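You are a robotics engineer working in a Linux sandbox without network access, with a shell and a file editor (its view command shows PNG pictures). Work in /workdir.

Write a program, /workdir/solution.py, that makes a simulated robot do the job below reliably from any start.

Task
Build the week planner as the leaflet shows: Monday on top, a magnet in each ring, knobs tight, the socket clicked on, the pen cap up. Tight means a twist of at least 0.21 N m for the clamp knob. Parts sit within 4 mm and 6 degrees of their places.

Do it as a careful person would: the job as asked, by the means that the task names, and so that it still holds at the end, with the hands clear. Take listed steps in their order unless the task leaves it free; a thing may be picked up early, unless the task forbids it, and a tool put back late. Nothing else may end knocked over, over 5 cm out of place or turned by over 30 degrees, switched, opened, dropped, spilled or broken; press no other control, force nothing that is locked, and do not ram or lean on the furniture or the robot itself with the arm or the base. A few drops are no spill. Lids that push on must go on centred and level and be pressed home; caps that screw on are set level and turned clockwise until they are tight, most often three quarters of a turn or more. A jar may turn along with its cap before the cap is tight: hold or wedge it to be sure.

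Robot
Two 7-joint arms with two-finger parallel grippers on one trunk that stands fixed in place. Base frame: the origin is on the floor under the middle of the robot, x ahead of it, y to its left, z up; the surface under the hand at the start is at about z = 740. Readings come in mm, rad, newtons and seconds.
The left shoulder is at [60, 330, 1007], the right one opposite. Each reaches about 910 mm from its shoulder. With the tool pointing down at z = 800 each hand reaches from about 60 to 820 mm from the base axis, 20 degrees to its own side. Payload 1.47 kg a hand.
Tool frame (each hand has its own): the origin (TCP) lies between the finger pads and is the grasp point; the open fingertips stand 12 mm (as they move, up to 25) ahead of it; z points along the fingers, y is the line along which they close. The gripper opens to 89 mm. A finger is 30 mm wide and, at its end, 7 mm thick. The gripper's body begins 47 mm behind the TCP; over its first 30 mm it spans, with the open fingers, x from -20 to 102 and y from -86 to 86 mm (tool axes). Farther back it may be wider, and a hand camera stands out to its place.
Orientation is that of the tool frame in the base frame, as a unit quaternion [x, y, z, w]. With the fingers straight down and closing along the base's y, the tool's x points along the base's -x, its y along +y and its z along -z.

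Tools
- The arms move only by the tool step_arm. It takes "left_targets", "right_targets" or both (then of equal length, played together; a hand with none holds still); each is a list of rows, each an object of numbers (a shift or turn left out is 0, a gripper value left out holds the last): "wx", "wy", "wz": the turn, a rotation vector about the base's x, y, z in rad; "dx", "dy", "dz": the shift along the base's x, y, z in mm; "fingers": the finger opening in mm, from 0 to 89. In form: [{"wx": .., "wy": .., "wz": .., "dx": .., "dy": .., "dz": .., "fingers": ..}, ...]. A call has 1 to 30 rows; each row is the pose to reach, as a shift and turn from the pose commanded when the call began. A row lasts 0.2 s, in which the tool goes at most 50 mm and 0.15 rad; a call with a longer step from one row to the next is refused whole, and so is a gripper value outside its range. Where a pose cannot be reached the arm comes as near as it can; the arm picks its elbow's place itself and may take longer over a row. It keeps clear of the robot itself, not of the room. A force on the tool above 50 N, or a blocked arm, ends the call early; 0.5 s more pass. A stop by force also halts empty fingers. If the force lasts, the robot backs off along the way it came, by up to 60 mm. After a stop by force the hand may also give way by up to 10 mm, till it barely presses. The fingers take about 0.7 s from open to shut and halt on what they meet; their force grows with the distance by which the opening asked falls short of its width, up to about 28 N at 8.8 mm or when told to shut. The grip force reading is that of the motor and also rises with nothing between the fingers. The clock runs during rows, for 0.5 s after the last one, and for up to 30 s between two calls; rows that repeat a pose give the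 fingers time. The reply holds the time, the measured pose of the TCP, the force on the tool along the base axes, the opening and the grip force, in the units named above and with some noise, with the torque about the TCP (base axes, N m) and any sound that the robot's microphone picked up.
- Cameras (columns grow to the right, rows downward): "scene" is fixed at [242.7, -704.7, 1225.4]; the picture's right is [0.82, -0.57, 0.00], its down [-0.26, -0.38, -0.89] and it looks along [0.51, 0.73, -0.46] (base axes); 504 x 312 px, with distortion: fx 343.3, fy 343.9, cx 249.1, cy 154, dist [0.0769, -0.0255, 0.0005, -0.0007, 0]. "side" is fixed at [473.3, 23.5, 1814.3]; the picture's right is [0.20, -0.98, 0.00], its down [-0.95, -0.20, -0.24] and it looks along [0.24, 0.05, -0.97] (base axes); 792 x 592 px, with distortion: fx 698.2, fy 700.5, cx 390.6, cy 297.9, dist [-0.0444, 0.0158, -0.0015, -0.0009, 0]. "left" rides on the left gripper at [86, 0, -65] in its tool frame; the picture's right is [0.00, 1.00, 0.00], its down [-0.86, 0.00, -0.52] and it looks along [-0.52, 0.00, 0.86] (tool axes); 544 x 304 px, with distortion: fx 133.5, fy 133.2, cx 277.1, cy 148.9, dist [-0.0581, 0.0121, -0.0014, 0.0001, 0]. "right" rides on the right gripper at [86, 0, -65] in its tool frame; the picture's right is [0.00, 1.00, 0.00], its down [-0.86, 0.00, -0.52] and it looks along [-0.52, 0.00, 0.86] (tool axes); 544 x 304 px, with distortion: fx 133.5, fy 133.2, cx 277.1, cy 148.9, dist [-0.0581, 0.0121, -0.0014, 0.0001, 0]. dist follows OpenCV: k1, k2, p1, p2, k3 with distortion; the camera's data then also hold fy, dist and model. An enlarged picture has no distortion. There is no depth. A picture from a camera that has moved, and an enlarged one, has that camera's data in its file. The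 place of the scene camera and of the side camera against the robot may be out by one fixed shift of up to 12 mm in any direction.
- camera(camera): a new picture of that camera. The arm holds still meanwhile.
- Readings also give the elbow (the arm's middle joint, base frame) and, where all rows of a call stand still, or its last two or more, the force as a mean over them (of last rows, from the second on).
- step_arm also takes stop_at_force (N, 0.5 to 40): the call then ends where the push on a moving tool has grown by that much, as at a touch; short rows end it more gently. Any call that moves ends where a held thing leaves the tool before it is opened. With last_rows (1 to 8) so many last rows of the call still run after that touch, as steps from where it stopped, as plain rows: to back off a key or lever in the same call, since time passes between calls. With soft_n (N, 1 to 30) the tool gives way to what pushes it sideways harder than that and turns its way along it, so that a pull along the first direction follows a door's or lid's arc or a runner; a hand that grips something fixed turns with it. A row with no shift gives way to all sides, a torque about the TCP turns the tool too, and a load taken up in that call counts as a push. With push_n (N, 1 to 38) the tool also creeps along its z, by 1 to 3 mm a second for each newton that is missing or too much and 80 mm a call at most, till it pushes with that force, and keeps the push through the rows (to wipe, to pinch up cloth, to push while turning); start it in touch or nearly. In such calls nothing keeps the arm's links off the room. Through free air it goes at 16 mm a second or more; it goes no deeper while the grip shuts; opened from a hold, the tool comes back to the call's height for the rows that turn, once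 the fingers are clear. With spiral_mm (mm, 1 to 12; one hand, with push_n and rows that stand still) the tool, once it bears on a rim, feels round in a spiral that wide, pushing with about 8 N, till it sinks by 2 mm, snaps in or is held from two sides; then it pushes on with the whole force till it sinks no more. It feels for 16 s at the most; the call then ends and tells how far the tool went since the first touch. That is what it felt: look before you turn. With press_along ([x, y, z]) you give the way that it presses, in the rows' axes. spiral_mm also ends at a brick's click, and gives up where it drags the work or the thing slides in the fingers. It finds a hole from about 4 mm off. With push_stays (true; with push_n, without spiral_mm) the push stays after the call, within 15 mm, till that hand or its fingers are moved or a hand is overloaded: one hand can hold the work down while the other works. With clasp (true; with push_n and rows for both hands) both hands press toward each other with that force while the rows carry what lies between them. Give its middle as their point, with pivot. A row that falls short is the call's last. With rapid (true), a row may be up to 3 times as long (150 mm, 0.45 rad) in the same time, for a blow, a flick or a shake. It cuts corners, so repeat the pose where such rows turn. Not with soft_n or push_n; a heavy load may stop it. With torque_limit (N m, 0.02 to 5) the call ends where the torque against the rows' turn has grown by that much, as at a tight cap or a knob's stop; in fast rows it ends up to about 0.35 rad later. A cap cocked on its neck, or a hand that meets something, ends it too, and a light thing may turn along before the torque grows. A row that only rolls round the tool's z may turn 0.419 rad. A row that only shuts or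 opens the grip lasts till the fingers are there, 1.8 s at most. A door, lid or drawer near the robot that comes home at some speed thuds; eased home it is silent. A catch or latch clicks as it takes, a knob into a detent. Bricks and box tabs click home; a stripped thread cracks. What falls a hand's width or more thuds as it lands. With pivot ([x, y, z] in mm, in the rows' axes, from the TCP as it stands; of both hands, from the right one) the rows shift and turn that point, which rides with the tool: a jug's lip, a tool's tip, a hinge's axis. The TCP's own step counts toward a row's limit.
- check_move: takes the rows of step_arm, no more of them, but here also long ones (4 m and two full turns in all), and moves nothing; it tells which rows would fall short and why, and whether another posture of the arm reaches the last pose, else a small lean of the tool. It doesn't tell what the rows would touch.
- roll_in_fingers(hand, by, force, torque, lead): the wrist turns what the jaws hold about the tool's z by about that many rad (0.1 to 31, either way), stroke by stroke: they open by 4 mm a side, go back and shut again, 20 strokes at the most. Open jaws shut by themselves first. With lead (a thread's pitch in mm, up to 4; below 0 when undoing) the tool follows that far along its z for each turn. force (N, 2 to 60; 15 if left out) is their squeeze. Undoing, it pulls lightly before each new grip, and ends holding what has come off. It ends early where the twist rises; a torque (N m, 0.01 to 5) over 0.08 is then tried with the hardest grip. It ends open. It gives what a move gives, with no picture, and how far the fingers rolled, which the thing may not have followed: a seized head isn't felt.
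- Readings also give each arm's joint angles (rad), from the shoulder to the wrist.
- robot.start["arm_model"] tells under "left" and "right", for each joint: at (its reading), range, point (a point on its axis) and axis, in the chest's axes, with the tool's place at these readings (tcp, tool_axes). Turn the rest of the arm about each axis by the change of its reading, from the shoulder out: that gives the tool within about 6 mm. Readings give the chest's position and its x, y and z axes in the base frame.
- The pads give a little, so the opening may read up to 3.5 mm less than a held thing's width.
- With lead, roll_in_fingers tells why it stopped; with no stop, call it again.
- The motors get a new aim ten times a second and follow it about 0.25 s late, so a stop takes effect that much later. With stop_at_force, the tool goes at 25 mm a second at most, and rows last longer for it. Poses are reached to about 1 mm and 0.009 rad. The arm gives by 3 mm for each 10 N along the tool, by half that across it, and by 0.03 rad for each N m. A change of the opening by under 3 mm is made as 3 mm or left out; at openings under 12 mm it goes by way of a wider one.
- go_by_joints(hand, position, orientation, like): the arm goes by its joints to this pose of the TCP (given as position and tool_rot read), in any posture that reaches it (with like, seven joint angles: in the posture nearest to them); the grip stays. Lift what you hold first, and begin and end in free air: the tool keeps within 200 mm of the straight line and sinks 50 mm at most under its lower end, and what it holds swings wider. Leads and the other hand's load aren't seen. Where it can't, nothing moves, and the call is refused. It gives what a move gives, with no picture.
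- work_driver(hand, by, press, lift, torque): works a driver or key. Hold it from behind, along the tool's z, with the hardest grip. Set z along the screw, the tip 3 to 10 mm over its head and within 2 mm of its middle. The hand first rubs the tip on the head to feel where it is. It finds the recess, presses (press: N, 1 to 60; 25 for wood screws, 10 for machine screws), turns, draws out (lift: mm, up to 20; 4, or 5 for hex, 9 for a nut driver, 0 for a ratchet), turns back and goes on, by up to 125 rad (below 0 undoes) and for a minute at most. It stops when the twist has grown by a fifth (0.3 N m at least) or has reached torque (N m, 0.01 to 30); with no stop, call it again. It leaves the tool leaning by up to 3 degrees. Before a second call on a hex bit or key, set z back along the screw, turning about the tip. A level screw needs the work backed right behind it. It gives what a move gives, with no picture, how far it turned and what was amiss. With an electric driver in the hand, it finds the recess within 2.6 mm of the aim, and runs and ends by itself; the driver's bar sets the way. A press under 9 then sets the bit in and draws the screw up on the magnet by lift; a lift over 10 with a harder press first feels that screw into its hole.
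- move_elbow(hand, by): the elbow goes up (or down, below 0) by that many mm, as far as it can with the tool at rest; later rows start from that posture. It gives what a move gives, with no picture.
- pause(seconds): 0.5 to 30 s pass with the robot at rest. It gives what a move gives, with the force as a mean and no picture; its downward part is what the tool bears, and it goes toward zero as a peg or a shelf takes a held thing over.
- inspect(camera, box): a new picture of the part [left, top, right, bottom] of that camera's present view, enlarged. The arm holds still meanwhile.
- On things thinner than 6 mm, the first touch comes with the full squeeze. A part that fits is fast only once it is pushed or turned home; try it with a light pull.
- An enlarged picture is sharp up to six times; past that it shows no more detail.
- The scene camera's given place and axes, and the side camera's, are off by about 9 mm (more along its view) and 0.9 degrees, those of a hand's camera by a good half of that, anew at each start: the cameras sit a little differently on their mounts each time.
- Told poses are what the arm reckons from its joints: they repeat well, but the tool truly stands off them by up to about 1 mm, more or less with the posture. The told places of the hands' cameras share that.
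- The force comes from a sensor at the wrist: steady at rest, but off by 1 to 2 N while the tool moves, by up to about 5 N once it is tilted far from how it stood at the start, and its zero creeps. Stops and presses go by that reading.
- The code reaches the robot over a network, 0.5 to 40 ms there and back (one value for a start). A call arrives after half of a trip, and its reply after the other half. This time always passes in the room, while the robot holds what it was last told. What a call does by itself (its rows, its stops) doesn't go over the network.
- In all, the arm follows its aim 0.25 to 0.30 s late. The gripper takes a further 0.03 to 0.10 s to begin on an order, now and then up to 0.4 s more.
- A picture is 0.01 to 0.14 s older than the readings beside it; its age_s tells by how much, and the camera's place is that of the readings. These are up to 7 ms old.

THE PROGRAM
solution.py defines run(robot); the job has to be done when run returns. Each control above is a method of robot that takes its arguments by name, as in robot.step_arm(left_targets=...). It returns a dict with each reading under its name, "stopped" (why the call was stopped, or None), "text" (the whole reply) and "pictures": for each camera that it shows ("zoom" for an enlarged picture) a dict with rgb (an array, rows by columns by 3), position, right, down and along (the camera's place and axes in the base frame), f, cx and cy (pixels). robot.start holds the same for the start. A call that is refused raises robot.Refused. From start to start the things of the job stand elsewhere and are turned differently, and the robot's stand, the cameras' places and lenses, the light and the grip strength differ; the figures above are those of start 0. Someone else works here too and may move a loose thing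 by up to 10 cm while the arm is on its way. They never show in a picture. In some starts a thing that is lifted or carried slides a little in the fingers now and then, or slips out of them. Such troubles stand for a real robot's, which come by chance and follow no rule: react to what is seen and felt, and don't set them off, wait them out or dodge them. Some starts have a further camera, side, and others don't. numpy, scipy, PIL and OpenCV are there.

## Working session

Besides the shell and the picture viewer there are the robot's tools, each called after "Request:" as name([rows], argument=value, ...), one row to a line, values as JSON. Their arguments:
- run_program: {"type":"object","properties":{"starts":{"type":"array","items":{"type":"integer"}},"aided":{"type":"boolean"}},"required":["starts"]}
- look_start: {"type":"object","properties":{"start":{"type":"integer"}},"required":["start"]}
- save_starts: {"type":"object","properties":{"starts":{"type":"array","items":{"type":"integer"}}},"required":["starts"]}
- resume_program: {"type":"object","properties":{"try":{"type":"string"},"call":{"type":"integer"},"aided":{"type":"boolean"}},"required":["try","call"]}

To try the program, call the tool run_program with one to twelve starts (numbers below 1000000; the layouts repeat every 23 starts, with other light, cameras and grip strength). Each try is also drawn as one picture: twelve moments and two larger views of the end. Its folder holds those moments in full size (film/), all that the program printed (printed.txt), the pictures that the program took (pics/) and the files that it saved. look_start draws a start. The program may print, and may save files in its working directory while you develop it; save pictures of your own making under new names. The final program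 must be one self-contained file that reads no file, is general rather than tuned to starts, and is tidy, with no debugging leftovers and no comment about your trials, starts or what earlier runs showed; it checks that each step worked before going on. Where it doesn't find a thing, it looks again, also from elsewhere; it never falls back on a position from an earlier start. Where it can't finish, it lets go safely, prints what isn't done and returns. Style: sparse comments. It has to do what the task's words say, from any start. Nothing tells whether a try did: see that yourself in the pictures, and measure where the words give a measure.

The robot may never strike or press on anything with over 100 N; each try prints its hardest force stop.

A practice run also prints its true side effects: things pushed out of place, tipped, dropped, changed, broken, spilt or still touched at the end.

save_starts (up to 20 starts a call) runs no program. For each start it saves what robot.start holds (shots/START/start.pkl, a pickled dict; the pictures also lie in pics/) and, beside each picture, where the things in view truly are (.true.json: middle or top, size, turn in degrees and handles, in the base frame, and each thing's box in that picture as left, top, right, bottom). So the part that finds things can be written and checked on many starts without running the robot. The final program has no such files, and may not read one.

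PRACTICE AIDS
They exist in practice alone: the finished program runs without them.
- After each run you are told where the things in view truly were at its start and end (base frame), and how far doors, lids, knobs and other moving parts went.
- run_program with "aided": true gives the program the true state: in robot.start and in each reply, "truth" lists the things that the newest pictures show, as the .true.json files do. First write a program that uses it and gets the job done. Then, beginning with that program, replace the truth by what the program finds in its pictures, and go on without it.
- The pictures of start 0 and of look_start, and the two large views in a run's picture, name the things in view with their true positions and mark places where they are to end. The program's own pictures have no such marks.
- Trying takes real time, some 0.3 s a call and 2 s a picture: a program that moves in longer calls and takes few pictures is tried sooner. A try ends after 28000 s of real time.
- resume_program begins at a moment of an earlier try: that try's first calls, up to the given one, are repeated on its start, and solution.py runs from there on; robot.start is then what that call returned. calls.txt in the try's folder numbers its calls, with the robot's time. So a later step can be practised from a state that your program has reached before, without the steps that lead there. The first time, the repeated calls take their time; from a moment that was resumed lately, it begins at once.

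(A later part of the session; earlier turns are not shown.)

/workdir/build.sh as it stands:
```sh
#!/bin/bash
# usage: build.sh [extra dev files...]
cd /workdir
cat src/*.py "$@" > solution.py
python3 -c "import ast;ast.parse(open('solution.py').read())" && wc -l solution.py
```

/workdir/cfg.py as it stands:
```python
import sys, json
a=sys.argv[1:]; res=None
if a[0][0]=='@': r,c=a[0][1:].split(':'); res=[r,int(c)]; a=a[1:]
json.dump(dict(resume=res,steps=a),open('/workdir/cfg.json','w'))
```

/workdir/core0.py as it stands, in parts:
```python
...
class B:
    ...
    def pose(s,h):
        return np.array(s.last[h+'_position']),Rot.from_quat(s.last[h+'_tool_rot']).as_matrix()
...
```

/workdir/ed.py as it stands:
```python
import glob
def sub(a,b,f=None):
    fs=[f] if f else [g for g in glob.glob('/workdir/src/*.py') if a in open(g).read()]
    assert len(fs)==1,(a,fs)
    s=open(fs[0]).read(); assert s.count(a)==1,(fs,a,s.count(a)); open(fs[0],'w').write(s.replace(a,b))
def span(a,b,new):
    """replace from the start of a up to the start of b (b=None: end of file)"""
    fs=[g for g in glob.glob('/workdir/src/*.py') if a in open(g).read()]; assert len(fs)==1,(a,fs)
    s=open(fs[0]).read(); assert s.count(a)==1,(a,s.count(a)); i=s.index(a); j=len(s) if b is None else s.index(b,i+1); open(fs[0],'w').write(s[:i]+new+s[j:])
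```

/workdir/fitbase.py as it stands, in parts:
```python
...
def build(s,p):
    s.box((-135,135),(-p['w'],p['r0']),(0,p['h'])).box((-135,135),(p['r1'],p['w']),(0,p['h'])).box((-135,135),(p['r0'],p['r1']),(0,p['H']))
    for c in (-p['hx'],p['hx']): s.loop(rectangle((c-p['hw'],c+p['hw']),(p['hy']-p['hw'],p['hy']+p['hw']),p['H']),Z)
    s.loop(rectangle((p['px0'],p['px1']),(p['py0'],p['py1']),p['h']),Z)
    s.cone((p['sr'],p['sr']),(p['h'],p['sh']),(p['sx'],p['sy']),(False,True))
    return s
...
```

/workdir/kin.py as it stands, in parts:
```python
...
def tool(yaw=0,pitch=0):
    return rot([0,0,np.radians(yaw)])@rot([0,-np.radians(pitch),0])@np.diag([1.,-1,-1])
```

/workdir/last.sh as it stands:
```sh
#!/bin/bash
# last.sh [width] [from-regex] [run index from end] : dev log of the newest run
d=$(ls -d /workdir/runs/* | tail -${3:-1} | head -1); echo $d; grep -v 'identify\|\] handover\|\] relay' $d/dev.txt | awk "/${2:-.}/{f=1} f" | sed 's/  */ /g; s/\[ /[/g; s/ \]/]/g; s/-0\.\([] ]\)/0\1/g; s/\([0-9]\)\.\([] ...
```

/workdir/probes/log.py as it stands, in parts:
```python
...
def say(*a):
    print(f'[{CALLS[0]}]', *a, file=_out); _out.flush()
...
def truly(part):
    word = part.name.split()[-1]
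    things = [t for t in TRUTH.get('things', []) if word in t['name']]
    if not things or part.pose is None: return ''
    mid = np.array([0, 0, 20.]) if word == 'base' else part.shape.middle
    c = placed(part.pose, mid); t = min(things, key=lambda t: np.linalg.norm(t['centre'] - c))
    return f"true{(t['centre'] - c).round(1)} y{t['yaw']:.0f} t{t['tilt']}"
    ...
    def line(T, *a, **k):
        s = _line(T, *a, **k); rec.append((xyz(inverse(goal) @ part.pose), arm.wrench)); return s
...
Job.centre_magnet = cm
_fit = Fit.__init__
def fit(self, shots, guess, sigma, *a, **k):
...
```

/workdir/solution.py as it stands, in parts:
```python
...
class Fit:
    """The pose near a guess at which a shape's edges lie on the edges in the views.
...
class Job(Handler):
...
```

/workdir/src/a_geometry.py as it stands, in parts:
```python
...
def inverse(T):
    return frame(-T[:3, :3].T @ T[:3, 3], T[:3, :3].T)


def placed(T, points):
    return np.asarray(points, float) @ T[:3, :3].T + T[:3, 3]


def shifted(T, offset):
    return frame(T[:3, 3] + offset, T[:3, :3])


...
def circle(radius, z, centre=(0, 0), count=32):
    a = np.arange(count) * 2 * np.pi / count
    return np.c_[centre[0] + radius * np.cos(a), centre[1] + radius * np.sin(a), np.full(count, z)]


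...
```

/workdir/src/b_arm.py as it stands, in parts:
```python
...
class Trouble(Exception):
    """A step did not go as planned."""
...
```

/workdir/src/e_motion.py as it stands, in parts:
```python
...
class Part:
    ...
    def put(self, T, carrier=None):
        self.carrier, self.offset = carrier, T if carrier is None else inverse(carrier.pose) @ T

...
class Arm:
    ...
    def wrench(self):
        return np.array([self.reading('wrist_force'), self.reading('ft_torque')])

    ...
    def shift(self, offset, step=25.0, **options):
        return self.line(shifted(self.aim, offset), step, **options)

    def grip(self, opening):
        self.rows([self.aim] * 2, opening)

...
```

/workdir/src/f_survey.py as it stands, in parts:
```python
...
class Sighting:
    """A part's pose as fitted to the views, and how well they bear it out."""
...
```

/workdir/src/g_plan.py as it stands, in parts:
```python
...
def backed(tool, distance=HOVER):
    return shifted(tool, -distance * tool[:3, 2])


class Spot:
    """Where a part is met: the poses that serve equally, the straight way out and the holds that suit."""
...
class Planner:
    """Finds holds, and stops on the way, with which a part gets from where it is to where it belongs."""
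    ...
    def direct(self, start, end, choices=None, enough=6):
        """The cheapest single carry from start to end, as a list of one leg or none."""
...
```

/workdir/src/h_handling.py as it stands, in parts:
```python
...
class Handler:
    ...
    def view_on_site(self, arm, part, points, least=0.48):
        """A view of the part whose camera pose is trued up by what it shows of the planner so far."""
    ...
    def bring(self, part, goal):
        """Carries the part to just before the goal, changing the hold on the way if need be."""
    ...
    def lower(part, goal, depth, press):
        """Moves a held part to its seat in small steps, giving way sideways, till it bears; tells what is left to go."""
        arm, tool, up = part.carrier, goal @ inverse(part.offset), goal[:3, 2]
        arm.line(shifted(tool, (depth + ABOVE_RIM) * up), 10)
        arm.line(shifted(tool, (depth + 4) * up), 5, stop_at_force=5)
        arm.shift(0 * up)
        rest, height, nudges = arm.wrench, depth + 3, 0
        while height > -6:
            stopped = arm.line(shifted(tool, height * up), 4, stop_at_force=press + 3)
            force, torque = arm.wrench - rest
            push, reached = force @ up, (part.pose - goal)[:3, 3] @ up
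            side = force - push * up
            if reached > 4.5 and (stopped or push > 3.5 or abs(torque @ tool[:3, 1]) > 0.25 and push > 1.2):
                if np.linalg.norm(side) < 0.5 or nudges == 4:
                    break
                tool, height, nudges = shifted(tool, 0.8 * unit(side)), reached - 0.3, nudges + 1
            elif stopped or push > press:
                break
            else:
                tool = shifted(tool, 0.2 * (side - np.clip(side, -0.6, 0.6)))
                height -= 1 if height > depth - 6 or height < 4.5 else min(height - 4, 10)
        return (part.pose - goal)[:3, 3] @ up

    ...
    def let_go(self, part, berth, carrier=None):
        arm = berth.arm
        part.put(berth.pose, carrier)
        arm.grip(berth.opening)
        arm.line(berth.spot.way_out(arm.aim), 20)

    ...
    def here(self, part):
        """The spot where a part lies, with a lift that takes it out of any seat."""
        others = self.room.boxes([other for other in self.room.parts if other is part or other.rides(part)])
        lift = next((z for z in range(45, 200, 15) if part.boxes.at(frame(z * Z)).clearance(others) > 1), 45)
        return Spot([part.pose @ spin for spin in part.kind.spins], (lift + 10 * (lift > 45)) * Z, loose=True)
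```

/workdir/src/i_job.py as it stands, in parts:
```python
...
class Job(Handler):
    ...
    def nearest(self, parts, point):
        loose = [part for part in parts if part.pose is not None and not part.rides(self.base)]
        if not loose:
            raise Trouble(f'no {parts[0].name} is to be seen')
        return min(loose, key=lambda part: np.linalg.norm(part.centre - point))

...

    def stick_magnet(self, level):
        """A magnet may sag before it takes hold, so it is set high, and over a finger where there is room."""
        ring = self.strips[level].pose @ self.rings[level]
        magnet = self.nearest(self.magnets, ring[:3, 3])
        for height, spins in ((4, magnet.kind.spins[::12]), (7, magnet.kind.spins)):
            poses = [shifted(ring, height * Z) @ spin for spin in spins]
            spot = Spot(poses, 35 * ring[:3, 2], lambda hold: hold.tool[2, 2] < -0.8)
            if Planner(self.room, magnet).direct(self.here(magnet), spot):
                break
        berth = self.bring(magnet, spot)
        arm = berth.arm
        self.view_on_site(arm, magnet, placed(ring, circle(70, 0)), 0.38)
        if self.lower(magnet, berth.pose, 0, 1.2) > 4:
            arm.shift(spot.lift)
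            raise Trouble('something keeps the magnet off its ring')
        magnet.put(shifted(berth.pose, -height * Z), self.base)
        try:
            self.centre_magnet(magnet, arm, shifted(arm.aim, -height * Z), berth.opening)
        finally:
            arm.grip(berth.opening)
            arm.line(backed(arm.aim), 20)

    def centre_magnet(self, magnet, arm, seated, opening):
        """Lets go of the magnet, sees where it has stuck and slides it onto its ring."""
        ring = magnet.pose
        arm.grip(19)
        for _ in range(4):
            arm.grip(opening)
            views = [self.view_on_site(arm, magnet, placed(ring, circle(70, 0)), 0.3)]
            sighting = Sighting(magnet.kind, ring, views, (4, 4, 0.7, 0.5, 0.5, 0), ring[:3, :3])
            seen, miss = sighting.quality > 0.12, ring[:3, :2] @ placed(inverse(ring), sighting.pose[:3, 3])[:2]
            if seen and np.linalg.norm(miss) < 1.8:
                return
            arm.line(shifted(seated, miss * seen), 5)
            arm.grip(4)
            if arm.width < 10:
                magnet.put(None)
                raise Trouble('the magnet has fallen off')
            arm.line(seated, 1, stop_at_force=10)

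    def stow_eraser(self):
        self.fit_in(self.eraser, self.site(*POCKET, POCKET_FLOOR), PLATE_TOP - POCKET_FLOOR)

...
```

Request:
resume_program(try="034_start12", call=761, aided=true)

```text
start 12: the program ran to its end; ended at 2094 s after 921 calls; force stops 0; side effects: planner wiper is still touched; picture: runs/036_start12/film.png
truly, at the start (base frame, mm): planner base middle [715.0, 46.0, 760.0], turned -82.0 degrees; grooved post middle [751.0, -145.0, 751.0], turned -98.0 degrees; grooved post middle [706.0, -211.0, 751.0], turned -87.0 degrees; head rail middle [787.0, -288.0, 750.0], turned -1.0 degrees; day strip middle [729.0, 356.0, 759.0], turned -90.0 degrees; pin magnet middle [596.0, 77.0, 751.0], turned -79.0 degrees; day strip middle [578.0, 347.0, 743.0], turned -90.0 degrees; pin magnet middle [561.0, 170.0, 751.0], turned -83.0 degrees; day strip middle [774.0, 380.0, 755.0], turned -89.0 degrees; pin magnet middle [600.0, 124.0, 751.0], turned -77.0 degrees; day strip middle [541.0, 359.0, 755.0], turned -96.0 degrees; pin magnet middle [605.0, -17.0, 751.0], turned -118.0 degrees; day strip middle [627.0, 376.0, 759.0], turned -92.0 degrees; pin magnet middle [598.0, -134.0, 751.0], turned -67.0 degrees; planner pen middle [825.0, 320.0, 751.0], turned -180.0 degrees; mini eraser middle [820.0, -369.0, 753.0], turned -25.0 degrees
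truly, at the end (base frame, mm): planner base middle [623.0, 43.0, 760.0], turned -90.0 degrees; grooved post middle [644.0, -72.0, 856.0], turned 90.0 degrees; grooved post middle [643.0, 158.0, 856.0], turned -91.0 degrees; head rail middle [643.0, 43.0, 944.0], turned 90.0 degrees; day strip middle [643.0, 42.0, 795.0], turned -90.0 degrees; pin magnet middle [629.0, 8.0, 791.0], turned -89.0 degrees; day strip middle [643.0, 43.0, 825.0], turned -90.0 degrees; pin magnet middle [629.0, 40.0, 881.0], turned 89.0 degrees; day strip middle [643.0, 42.0, 855.0], turned -90.0 degrees; pin magnet middle [601.0, 103.0, 757.0], turned -138.0 degrees; day strip middle [643.0, 42.0, 885.0], turned -90.0 degrees; pin magnet middle [629.0, -30.0, 852.0], turned 90.0 degrees; day strip middle [643.0, 43.0, 915.0], turned -90.0 degrees; pin magnet middle [629.0, 10.0, 911.0], turned -88.0 degrees; planner pen middle [825.0, 320.0, 751.0], turned -180.0 degrees; mini eraser middle [591.0, 98.0, 790.0], turned 90.0 degrees
```

```bash
cd /workdir; ./last.sh 900 . | grep 'ring\|PROFILE'; ./last.sh 200 'STEP 18' | grep -v ' see \| site ' | head -30
```

```text
[761] STEP 12 finding the rings t 1208 real 953
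[764] ring 34.5 0.393 -0.014
[764] ring -36.5 0.426 -0.001
[764] ring 71.0 0.515 -0.001
[764] ring -0.5 0.756 0.003
[764] ring 36.0 0.706 -0.012
[826] PROFILE 4 |p1.2 3.8:0.5 3.9:0.5 2.2:-0.9 2.1:0.1 1.0:0.5 0.3:1.1 0.0:2.1 |t [-1 3 12 90 91] |o36 [-1 3 13 90 90] |o4 [-1 3 12 90 91] |z-3 -0.8:1.0(1,4) |t [-1 3 12 91 92] |o36 [-1 3 13 90 91] |o4 [-2 2 13 92 94] |x3 -0.4:-0.0(-1,3) |t [-1 2 13 92 95] |o19 [-1 3 13 90 91] |o36 [-1 3 13 90 91] |o4 [-1 2 12 92 94] |u1 -0.4:-0.5(-0,3) 0.1:-0.7(-1,3) 0.8:-1.4(-1,3) |p-0.5 0.5:-0.3(-0,3) |z-2 0.5:-0.1 |t [-1 -2 14 91 93] |o19 [-1 -3 13 90 91] |o36 [-1 -3 13 90 91] |o4 [-1 -2 13 88 86] |z2 0.9:-0.7(-1,-2) |t [-1 -1 13 88 86] |o36 [-1 -3 13 90 90]
[890] PROFILE 3 |p1.2 4.3:0.1 2.7:-0.7 3.1:-0.1 2.0:0.2 1.6:0.6 0.5:1.5 |t [0 4 11 90 90] |o36 [1 -1 12 90 91] |o4 [0 -1 12 90 91] |z-3 0.1:0.6(-0,3) |t [0 -1 11 90 90] |o36 [1 -2 12 90 90] |o4 [1 -2 12 90 90] |x3 -0.0:0.3(-3,0) |t [1 -2 12 90 90] |o19 [3 -2 12 90 90] |o36 [3 -2 12 90 90] |o4 [3 -2 11 90 90] |u1 0.4:-0.3(-2,0) 1.2:-1.1(-1,-0) |p-0.5 0.8:0.2(-2,0) |z-2 1.3:-0.1(-1,2) |t [4 -3 12 91 89] |o19 [4 -3 12 90 90] |o36 [4 -3 12 90 90] |o4 [3 -3 12 90 90] |z2 1.3:-0.1(-0,-2) |t [3 -1 12 90 90] |o36 [3 -2 12 90 90]
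[961] PROFILE 2 |p1.2 4.2:-0.4 3.2:-0.3 1.5:-0.7 1.6:-1.1(-0,1) 1.0:0.6(0,1) 0.5:1.3 |u1.2 0.5:0.2 1.5:-0.2 1.8:-1.6(-1,-1) |t [2 4 14 90 90] |o19 [2 4 13 91 89] |o36 [2 4 13 91 89] |o4 [2 4 13 91 89] |z-3 1.7:1.3(1,4) |t [2 3 13 91 89] |o36 [1 3 13 90 90] |o4 [1 3 12 92 89] |x3 2.7:0.9(-2,3) |t [2 3 13 92 89] |o19 [2 2 12 91 90] |o36 [2 2 12 91 90] |o4 [2 2 12 91 89] |u1 2.6:-0.2(0,3) 2.7:-0.8(0,3) 3.7:-1.7(-1,3) |p-0.5 3.7:-1.2(-0,3) 3.0:-0.1(0,3) |z-2 3.9:-0.5 |t [2 -2 14 91 90] |o19 [2 -2 13 91 89] |o36 [2 -2 13 91 89] |o4 [2 -2 13 89 91] |z2 3.3:-1.3(0,-2) |t [3 -1 13 89 91] |o36 [2 -2 13 90 90]
[1036] PROFILE 1 |p1.2 4.2:-0.1 3.3:-0.1 2.3:-5.9(-1,-2) 1.5:-0.3 1.7:0.1 0.8:0.6 0.1:1.0 -0.1:2.0 |u1.2 -0.1:1.9 -0.1:0.6 0.6:0.0 1.7:0.0 2.9:-0.1 |t [0 5 15 90 90] |o19 [40 57 12 90 90] |o36 [40 57 12 90 90] |o4 [40 57 12 90 90] |z-3 3.1:-0.0 |t [40 57 12 90 90] |o36 [40 57 12 90 90] |o4 [40 57 12 90 90] |x3 2.8:-0.2 |t [40 57 12 90 90] |o19 [40 57 12 90 90] |o36 [40 57 12 90 90] |o4 [40 57 12 90 90] |u1 2.8:-0.1 4.2:-0.3 5.2:-0.2 5.9:0.1 5.8:-0.0 |p-0.5 5.8:0.1 |z-2 6.1:-0.0 |t [40 57 12 90 90] |o19 [40 57 12 90 90] |o36 [40 57 12 90 90] |o4 [40 57 12 90 90] |z2 6.0:-0.1 |t [40 57 12 90 90] |o36 [40 57 12 90 90]
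[1097] PROFILE 0 |p1.2 3.7:0.4 3.9:0.4 3.0:0.0 1.6:0.5 1.5:2.0 |u1.2 1.5:0.7 2.5:0.3 3.6:0.6 4.6:0.4 4.4:0.3 |p0.5 4.5:0.3 3.3:0.0 2.3:0.0 2.3:0.4 1.3:0.2 1.3:2.1 |t [0 3 13 91 90] |o19 [0 -3 13 89 91] |o29 [0 -3 13 89 91] |o4 [0 -3 13 89 91] |x2 0.0:-0.3(-2,0) |t [1 -3 13 89 91] |o19 [1 -3 13 90 91] |o29 [1 -3 13 90 91] |o4 [1 -3 13 90 91] |z-1 0.3:0.1(-2,2) |t [1 -3 13 90 91] |u1 0.3:-1.5(-4,1) |p0.5 0.3:0.6(-2,2) |o19 [1 -3 13 90 91] |o29 [1 -3 13 90 91]
/workdir/runs/036_start12
[1099] STEP 18 the eraser t 1504 real 1265
[1099] TAKE eraser right c5.2 h[4 0 29] o53 [814 -368 769] z[0.23 -0.11 -0.97] x[0.9 -0.4 0.3] -> [536 -160 769] z[0.26 0 -0.97] x[1 0 0.3]
[1112] held 32.6 true[-0.4 -0.5 0.3] y-25 t0
[1122] TAKE eraser right c3.9 h[0 4 31] o89 [539 -156 771] z[0 -0.26 -0.97] x[0 1 -0.3] -> [590 103 779] z[0.26 0 -0.97] x[-1 0 -0.3]
[1133] held 71.0 true[-0.2 2.5 1.4] y0 t0
[1143] lined True true[-1.8 0 0] y90 t0 base true[-1.6 -0.3 0.7] y-90 t0
[1147] lower end [0.3 -0.3 22.9 -0.1 -0.4 0.1] F [-0.3 0.2 -0.4 0 0 0] steps 4 maxlat 0.3 maxT 0.04 Fz 
[1149] lined True true[-1.7 0 -0.2] y90 t2 base true[-1.6 -0.3 0.7] y-90 t0
[1153] lower end [0.6 -0.5 23.4 0.1 0.3 -0.1] F [-0.1 0.2 0.2 -0.1 0 0] steps 4 maxlat 0.2 maxT 0.06 Fz 
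[1155] lined True true[-2 0 0] y90 t2 base true[-1.6 -0.3 0.7] y-90 t0
[1159] lower end [0.9 0.7 23.3 -0.4 -0.4 0.1] F [0.2 0 -0.2 0 0 0] steps 4 maxlat 0.2 maxT 0.02 Fz 
[1161] lined True true[-2.8 0.6 0.7] y90 t2 base true[-1.6 -0.3 0.7] y-90 t0
[1165] lower end [-0.1 0 22.9 0.2 0 -0.1] F [0 -0.3 0.2 0 0 0] steps 4 maxlat 0.3 maxT 0.02 Fz 
[1167] lined True true[-2 -0.3 0.7] y90 t2 base true[-1.6 -0.3 0.7] y-90 t0
[1171] lower end [-0.4 -0.7 23.6 -0.3 -0.1 0] F [0 0.2 0.4 0 0 0] steps 4 maxlat 0.2 maxT 0.03 Fz 
[1173] lined True true[-3 -1 1.7] y90 t2 base true[-1.6 -0.3 0.7] y-90 t0
[1186] lower end [-0.5 0.4 22.1 0.2 -0.1 0.1] F [0 0.3 4 0.1 0.1 0] steps 13 maxlat 0.7 maxT 0.07 Fz 23:1 22:3 23:4 22:2 22:2 22:4 22:2 22:4
[1188] lined True true[-1.8 -0.5 0] y90 t3 base true[-1.6 -0.3 0.7] y-90 t0
[1192] lower end [2 -1.9 23.6 -0.3 -0.6 0.2] F [0.2 0.3 0 0 0 0] steps 4 maxlat 0.3 maxT 0.03 Fz 
[1193] TROUBLE the eraser does not go in
[1219] found 116 121 0.6 
[1219] TAKE eraser right c3.9 h[0 4 31] o89 [540 -156 771] z[0 -0.26 -0.97] x[0 1 -0.3] -> [590 103 779] z[0.26 0 -0.97] x[-1 0 -0.3]
[1232] held 70.7 true[-0.4 3 0.7] y0 t0
[1241] lined True true[-2.7 0.6 1] y90 t0 base true[-1.6 -0.3 0.7] y-90 t0
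[1245] lower end [1.3 1.1 22.8 -0.1 -0.1 0.2] F [-0.1 0.1 1.2 0 0 0] steps 4 maxlat 0.1 maxT 0.02 Fz 23:1
[1247] lined True true[-2.6 -0.1 0.3] y90 t2 base true[-1.6 -0.3 0.7] y-90 t0
[1255] lower end [-0.9 -1.2 22.9 0.2 0.1 -0.1] F [-0.1 -0.4 4.6 0.1 0.1 0] steps 8 maxlat 0.6 maxT 0.09 Fz 23:1 23:3 23:3 23:5
[1257] lined True true[-2.8 -0.1 -0.1] y90 t2 base true[-1.6 -0.3 0.7] y-90 t0
[1261] lower end [0.1 -0.2 23 0.3 0.2 0.1] F [-0.2 0.1 0.3 0 0 0] steps 4 maxlat 0.2 maxT 0.01 Fz 
```

```bash
cd /workdir
python3 - <<'EOF'
from ed import *
span("    def stick_magnet(self, level):","    def stow_eraser(self):",'''    def stick_magnet(self, level):
        """Sets a magnet on its ring, with a finger under it where there is room."""
        ring = self.strips[level].pose @ self.rings[level]
        magnet = self.nearest(self.magnets, ring[:3, 3])
        for spins in (magnet.kind.spins[::12], magnet.kind.spins):
            spot = Spot([ring @ spin for spin in spins], 35 * ring[:3, 2], lambda hold: hold.tool[2, 2] < -0.8)
            if Planner(self.room, magnet).direct(self.here(magnet), spot):
                break
        berth = self.bring(magnet, spot)
        arm, seated = berth.arm, berth.pose @ inverse(magnet.offset)
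        self.view_on_site(arm, magnet, placed(ring, circle(70, 0)), 0.38)
        for slides in range(4):
            self.make_cling(arm, seated, ring[:3, 2])
            magnet.put(berth.pose, self.base)
            arm.grip(19)
            arm.grip(berth.opening)
            views = [self.view_on_site(arm, magnet, placed(ring, circle(70, 0)), 0)]
            sighting = Sighting(magnet.kind, ring, views, (4, 4, 0.7, 0.5, 0.5, 0), ring[:3, :3])
            seen, miss = sighting.quality > 0.12, ring[:3, :2] @ placed(inverse(ring), sighting.pose[:3, 3])[:2]
            say('MAGNET', miss, truly(magnet))
            if seen and (np.linalg.norm(miss) < 2.3 or slides == 3):
                return arm.line(backed(arm.aim), 20)
            arm.line(shifted(seated, miss * seen), 5)
            arm.grip(4)
            if arm.width < 10:
                break
            arm.line(seated, 1, stop_at_force=10)
        self.let_go(magnet, berth)
        magnet.put(None)
        raise Trouble('the magnet has fallen off')

    @staticmethod
    def make_cling(arm, seated, out):
        """Touches the held magnet to its strip, afresh if need be, till a light pull shows that it clings."""
        arm.shift(0 * out)
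        rest = arm.wrench[0]
        for k in range(5):
            arm.line(shifted(seated, 6 * out), 8, stop_at_force=3) if (arm.aim - seated)[:3, 3] @ out > 8 else 0
            if FAST[0]:
                arm.line(shifted(seated, out))
            a = arm.creep(-out, 1.2, 12, rest); d = (arm.pose - seated)[:3, 3] @ out
            clings = arm.creep(out, 1.0, 6, rest)
            say('cling', k, a, '%.1f' % d, clings, '%.1f' % ((arm.pose - seated)[:3, 3] @ out), arm.wrench[0] - rest)
            if clings:
                break
            arm.shift(15 * out)
        arm.creep(-out, 0, 4, rest) if clings else arm.line(seated, 3)

''')
sub("""    def grip(self, opening):
""","""    def creep(self, way, force, steps, rest):
        \"\"\"Takes small steps along the way till they meet this force; tells whether they did.\"\"\"
        for _ in range(steps):
            self.shift(0.8 * way)
            if (rest - self.wrench[0]) @ way > force:
                return True
        return False

    def grip(self, opening):
""")
sub("""        arm.line(shifted(tool, (depth + 4) * up), 5, stop_at_force=5)
        arm.shift(0 * up)
        rest, height, nudges = arm.wrench, depth + 3, 0
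        while height > -6:
""","""        arm.shift(0 * up)
        rest, height, nudges = arm.wrench, depth + 3, 0
        arm.line(shifted(tool, (depth + 4) * up), 5, stop_at_force=5)
        while height > -6:
""")
s=open('probes/p18.py').read()
if 'FAST' not in s: open('probes/p18.py','w').write('FAST = [0]\n'+s)
EOF
./build.sh probes/log.py probes/p18.py; python3 cfg.py @034_start12:761 "go(*range(12,21))"
```

```text
2160 solution.py
```

Request:
resume_program(try="034_start12", call=761, aided=true)

```text
start 12: the program crashed; ended at 1208 s after 0 calls; force stops 0; side effects: none; picture: runs/037_start12/film.png
truly, at the start (base frame, mm): planner base middle [715.0, 46.0, 760.0], turned -82.0 degrees; grooved post middle [751.0, -145.0, 751.0], turned -98.0 degrees; grooved post middle [706.0, -211.0, 751.0], turned -87.0 degrees; head rail middle [787.0, -288.0, 750.0], turned -1.0 degrees; day strip middle [729.0, 356.0, 759.0], turned -90.0 degrees; pin magnet middle [596.0, 77.0, 751.0], turned -79.0 degrees; day strip middle [578.0, 347.0, 743.0], turned -90.0 degrees; pin magnet middle [561.0, 170.0, 751.0], turned -83.0 degrees; day strip middle [774.0, 380.0, 755.0], turned -89.0 degrees; pin magnet middle [600.0, 124.0, 751.0], turned -77.0 degrees; day strip middle [541.0, 359.0, 755.0], turned -96.0 degrees; pin magnet middle [605.0, -17.0, 751.0], turned -118.0 degrees; day strip middle [627.0, 376.0, 759.0], turned -92.0 degrees; pin magnet middle [598.0, -134.0, 751.0], turned -67.0 degrees; planner pen middle [825.0, 320.0, 751.0], turned -180.0 degrees; mini eraser middle [820.0, -369.0, 753.0], turned -25.0 degrees
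truly, at the end (base frame, mm): planner base middle [624.0, 43.0, 760.0], turned -90.0 degrees; grooved post middle [644.0, -72.0, 857.0], turned 90.0 degrees; grooved post middle [643.0, 158.0, 857.0], turned -91.0 degrees; head rail middle [643.0, 43.0, 944.0], turned 90.0 degrees; day strip middle [644.0, 44.0, 795.0], turned -90.0 degrees; pin magnet middle [541.0, -320.0, 752.0], turned 177.0 degrees; day strip middle [644.0, 43.0, 825.0], turned -90.0 degrees; pin magnet middle [680.0, 240.0, 752.0], turned -68.0 degrees; day strip middle [644.0, 43.0, 855.0], turned -90.0 degrees; pin magnet middle [601.0, -320.0, 752.0], turned -108.0 degrees; day strip middle [643.0, 43.0, 885.0], turned -90.0 degrees; pin magnet middle [541.0, -159.0, 752.0], turned -119.0 degrees; day strip middle [643.0, 42.0, 915.0], turned -90.0 degrees; pin magnet middle [598.0, -134.0, 751.0], turned -67.0 degrees; planner pen middle [825.0, 320.0, 751.0], turned -180.0 degrees; mini eraser middle [820.0, -369.0, 753.0], turned -25.0 degrees
Traceback (most recent call last):
  File "solution.py", line 2054, in <module>
    _cm = Job.centre_magnet
          ^^^^^^^^^^^^^^^^^
AttributeError: type object 'Job' has no attribute 'centre_magnet'
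```

```bash
cd /workdir; python3 - <<'EOF'
s=open('probes/log.py').read()
a=s.index('_cm = Job.centre_magnet'); b=s.index('_fit = Fit.__init__')
open('probes/log.py','w').write(s[:a]+s[b:])
EOF
cat > build.sh <<'EOF'
#!/bin/bash
# usage: build.sh [extra dev files...]
cd /workdir
cat src/*.py "$@" > solution.py
(cd /workdir/tmp && python3 -c "import runpy; runpy.run_path('/workdir/solution.py')['run']") && wc -l solution.py
EOF
./build.sh probes/log.py probes/p18.py
```

```text
2155 solution.py
```

Request:
resume_program(try="034_start12", call=761, aided=true)

```text
start 12: the program ran to its end; ended at 1737 s after 561 calls; force stops 1, the hardest at 50 N; side effects: none; picture: runs/038_start12/film.png
truly, at the start (base frame, mm): planner base middle [715.0, 46.0, 760.0], turned -82.0 degrees; grooved post middle [751.0, -145.0, 751.0], turned -98.0 degrees; grooved post middle [706.0, -211.0, 751.0], turned -87.0 degrees; head rail middle [787.0, -288.0, 750.0], turned -1.0 degrees; day strip middle [729.0, 356.0, 759.0], turned -90.0 degrees; pin magnet middle [596.0, 77.0, 751.0], turned -79.0 degrees; day strip middle [578.0, 347.0, 743.0], turned -90.0 degrees; pin magnet middle [561.0, 170.0, 751.0], turned -83.0 degrees; day strip middle [774.0, 380.0, 755.0], turned -89.0 degrees; pin magnet middle [600.0, 124.0, 751.0], turned -77.0 degrees; day strip middle [541.0, 359.0, 755.0], turned -96.0 degrees; pin magnet middle [605.0, -17.0, 751.0], turned -118.0 degrees; day strip middle [627.0, 376.0, 759.0], turned -92.0 degrees; pin magnet middle [598.0, -134.0, 751.0], turned -67.0 degrees; planner pen middle [825.0, 320.0, 751.0], turned -180.0 degrees; mini eraser middle [820.0, -369.0, 753.0], turned -25.0 degrees
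truly, at the end (base frame, mm): planner base middle [622.0, 43.0, 760.0], turned -90.0 degrees; grooved post middle [642.0, -72.0, 856.0], turned 90.0 degrees; grooved post middle [642.0, 157.0, 856.0], turned -91.0 degrees; head rail middle [642.0, 42.0, 944.0], turned 90.0 degrees; day strip middle [642.0, 42.0, 795.0], turned -90.0 degrees; pin magnet middle [610.0, 21.0, 765.0], turned -28.0 degrees; day strip middle [643.0, 42.0, 825.0], turned -90.0 degrees; pin magnet middle [628.0, 44.0, 885.0], turned 90.0 degrees; day strip middle [643.0, 42.0, 855.0], turned -90.0 degrees; pin magnet middle [628.0, 78.0, 824.0], turned 90.0 degrees; day strip middle [642.0, 43.0, 885.0], turned -90.0 degrees; pin magnet middle [628.0, -28.0, 854.0], turned 90.0 degrees; day strip middle [642.0, 43.0, 915.0], turned -90.0 degrees; pin magnet middle [627.0, 10.0, 914.0], turned -90.0 degrees; planner pen middle [825.0, 320.0, 751.0], turned -180.0 degrees; mini eraser middle [820.0, -369.0, 753.0], turned -25.0 degrees
```

```bash
cd /workdir && ls && ./last.sh 220 . | grep -v ' see \| site ' | tail -120
```

```text
bak
build.sh
cfg.json
cfg.py
core0.py
core1.py
d2.sh
dev.py
dims.py
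dry.py
dry_hooks.py
ed.py
fitbase.py
fitbase2.py
fitfinger.py
kin.py
last.sh
layouts.pkl
lib.py
mklay.py
mont.py
pics
probes
runs
shots
show.py
solution.py
src
start0
t1.py
t10.py
t11.py
t12.py
t13.py
t14.py
t15.py
t16.py
t2.py
t20.py
t3.py
t4.py
t5.py
t6.py
t7.py
t8.py
t9.py
tmp
[1150] ~ step_arm stops so far: 1, the hardest at 50 N
[1151] ~ step_arm stops so far: 1, the hardest at 50 N
[1152] ~ step_arm stops so far: 1, the hardest at 50 N
[1152] TROUBLE the magnet has fallen off
[1153] ~ go_by_joints stops so far: 1, the hardest at 50 N
[1154] ~ go_by_joints stops so far: 1, the hardest at 50 N
[1155] ~ go_by_joints stops so far: 1, the hardest at 50 N
[1156] ~ step_arm stops so far: 1, the hardest at 50 N
[1157] ~ go_by_joints stops so far: 1, the hardest at 50 N
[1158] ~ go_by_joints stops so far: 1, the hardest at 50 N
[1159] ~ step_arm stops so far: 1, the hardest at 50 N
[1162] ~ go_by_joints stops so far: 1, the hardest at 50 N
[1163] ~ step_arm stops so far: 1, the hardest at 50 N
[1166] ~ go_by_joints stops so far: 1, the hardest at 50 N
[1167] ~ go_by_joints stops so far: 1, the hardest at 50 N
[1168] ~ step_arm stops so far: 1, the hardest at 50 N
[1170] found 33 38 1.3 magn MISSING
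[1171] ~ go_by_joints stops so far: 1, the hardest at 50 N
[1172] ~ step_arm stops so far: 1, the hardest at 50 N
[1173] ~ go_by_joints stops so far: 1, the hardest at 50 N
[1174] ~ step_arm stops so far: 1, the hardest at 50 N
[1177] ~ go_by_joints stops so far: 1, the hardest at 50 N
[1178] ~ step_arm stops so far: 1, the hardest at 50 N
[1181] ~ go_by_joints stops so far: 1, the hardest at 50 N
[1182] ~ step_arm stops so far: 1, the hardest at 50 N
[1185] ~ go_by_joints stops so far: 1, the hardest at 50 N
[1186] ~ step_arm stops so far: 1, the hardest at 50 N
[1187] ~ go_by_joints stops so far: 1, the hardest at 50 N
[1188] ~ step_arm stops so far: 1, the hardest at 50 N
[1190] found 33 46 2.2 magn MISSING
[1190] TROUBLE no magnet is to be seen
[1191] ~ go_by_joints stops so far: 1, the hardest at 50 N
[1192] ~ step_arm stops so far: 1, the hardest at 50 N
[1195] ~ go_by_joints stops so far: 1, the hardest at 50 N
[1196] ~ step_arm stops so far: 1, the hardest at 50 N
[1199] ~ go_by_joints stops so far: 1, the hardest at 50 N
[1200] ~ step_arm stops so far: 1, the hardest at 50 N
[1202] found 47 52 1.3 magn MISSING
[1203] ~ go_by_joints stops so far: 1, the hardest at 50 N
[1204] ~ go_by_joints stops so far: 1, the hardest at 50 N
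[1205] ~ step_arm stops so far: 1, the hardest at 50 N
[1206] ~ go_by_joints stops so far: 1, the hardest at 50 N
[1207] ~ step_arm stops so far: 1, the hardest at 50 N
[1210] ~ go_by_joints stops so far: 1, the hardest at 50 N
[1211] ~ step_arm stops so far: 1, the hardest at 50 N
[1214] ~ go_by_joints stops so far: 1, the hardest at 50 N
[1215] ~ step_arm stops so far: 1, the hardest at 50 N
[1218] ~ go_by_joints stops so far: 1, the hardest at 50 N
[1219] ~ step_arm stops so far: 1, the hardest at 50 N
[1220] ~ go_by_joints stops so far: 1, the hardest at 50 N
[1221] ~ step_arm stops so far: 1, the hardest at 50 N
[1223] found 47 60 1.9 magn MISSING
[1223] TROUBLE no magnet is to be seen
[1224] ~ go_by_joints stops so far: 1, the hardest at 50 N
[1225] ~ step_arm stops so far: 1, the hardest at 50 N
[1228] ~ go_by_joints stops so far: 1, the hardest at 50 N
[1229] ~ step_arm stops so far: 1, the hardest at 50 N
[1232] ~ go_by_joints stops so far: 1, the hardest at 50 N
[1233] ~ step_arm stops so far: 1, the hardest at 50 N
[1235] found 61 66 1.2 magn MISSING
[1236] ~ go_by_joints stops so far: 1, the hardest at 50 N
[1237] ~ go_by_joints stops so far: 1, the hardest at 50 N
[1238] ~ step_arm stops so far: 1, the hardest at 50 N
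[1239] ~ go_by_joints stops so far: 1, the hardest at 50 N
[1240] ~ step_arm stops so far: 1, the hardest at 50 N
[1243] ~ go_by_joints stops so far: 1, the hardest at 50 N
[1244] ~ step_arm stops so far: 1, the hardest at 50 N
[1247] ~ go_by_joints stops so far: 1, the hardest at 50 N
[1248] ~ step_arm stops so far: 1, the hardest at 50 N
[1251] ~ go_by_joints stops so far: 1, the hardest at 50 N
[1252] ~ step_arm stops so far: 1, the hardest at 50 N
[1253] ~ go_by_joints stops so far: 1, the hardest at 50 N
[1254] ~ step_arm stops so far: 1, the hardest at 50 N
[1256] found 61 74 2.1 magn MISSING
[1256] TROUBLE no magnet is to be seen
[1257] ~ go_by_joints stops so far: 1, the hardest at 50 N
[1258] ~ step_arm stops so far: 1, the hardest at 50 N
[1261] ~ go_by_joints stops so far: 1, the hardest at 50 N
[1262] ~ step_arm stops so far: 1, the hardest at 50 N
[1265] ~ go_by_joints stops so far: 1, the hardest at 50 N
[1266] ~ step_arm stops so far: 1, the hardest at 50 N
[1268] found 75 80 1.0 magn MISSING
[1269] ~ go_by_joints stops so far: 1, the hardest at 50 N
[1270] ~ go_by_joints stops so far: 1, the hardest at 50 N
[1271] ~ step_arm stops so far: 1, the hardest at 50 N
[1272] ~ go_by_joints stops so far: 1, the hardest at 50 N
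[1273] ~ step_arm stops so far: 1, the hardest at 50 N
[1276] ~ go_by_joints stops so far: 1, the hardest at 50 N
[1277] ~ step_arm stops so far: 1, the hardest at 50 N
[1280] ~ go_by_joints stops so far: 1, the hardest at 50 N
[1281] ~ step_arm stops so far: 1, the hardest at 50 N
[1284] ~ go_by_joints stops so far: 1, the hardest at 50 N
[1285] ~ step_arm stops so far: 1, the hardest at 50 N
[1286] ~ go_by_joints stops so far: 1, the hardest at 50 N
[1287] ~ step_arm stops so far: 1, the hardest at 50 N
[1289] found 75 88 2.2 magn MISSING
[1289] TROUBLE no magnet is to be seen
[1290] ~ go_by_joints stops so far: 1, the hardest at 50 N
[1291] ~ step_arm stops so far: 1, the hardest at 50 N
[1294] ~ go_by_joints stops so far: 1, the hardest at 50 N
[1295] ~ step_arm stops so far: 1, the hardest at 50 N
[1298] ~ go_by_joints stops so far: 1, the hardest at 50 N
[1299] ~ step_arm stops so far: 1, the hardest at 50 N
[1301] found 89 94 1.3 magn MISSING
[1302] ~ go_by_joints stops so far: 1, the hardest at 50 N
[1303] ~ go_by_joints stops so far: 1, the hardest at 50 N
[1304] ~ step_arm stops so far: 1, the hardest at 50 N
[1305] ~ go_by_joints stops so far: 1, the hardest at 50 N
[1306] ~ step_arm stops so far: 1, the hardest at 50 N
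[1309] ~ go_by_joints stops so far: 1, the hardest at 50 N
[1310] ~ step_arm stops so far: 1, the hardest at 50 N
[1313] ~ go_by_joints stops so far: 1, the hardest at 50 N
[1314] ~ step_arm stops so far: 1, the hardest at 50 N
[1317] ~ go_by_joints stops so far: 1, the hardest at 50 N
[1318] ~ step_arm stops so far: 1, the hardest at 50 N
[1319] ~ go_by_joints stops so far: 1, the hardest at 50 N
[1320] ~ step_arm stops so far: 1, the hardest at 50 N
[1322] found 89 102 2.3 magn MISSING
[1322] TROUBLE no magnet is to be seen
[1322] CRASH cent call last): | File "solution.py", line 2120, in go | try: job.attempt(step, *a) | File "solution.py", line 1554, in attempt | return step(*arguments) | File "solution.py", line 1863, in stick_magnet | m
```

```bash
cd /workdir && wc -l src/*
```

```text
   193 src/a_geometry.py
   149 src/b_arm.py
   193 src/c_vision.py
   190 src/d_kit.py
   278 src/e_motion.py
   115 src/f_survey.py
   144 src/g_plan.py
   454 src/h_handling.py
   244 src/i_job.py
  1960 total
```

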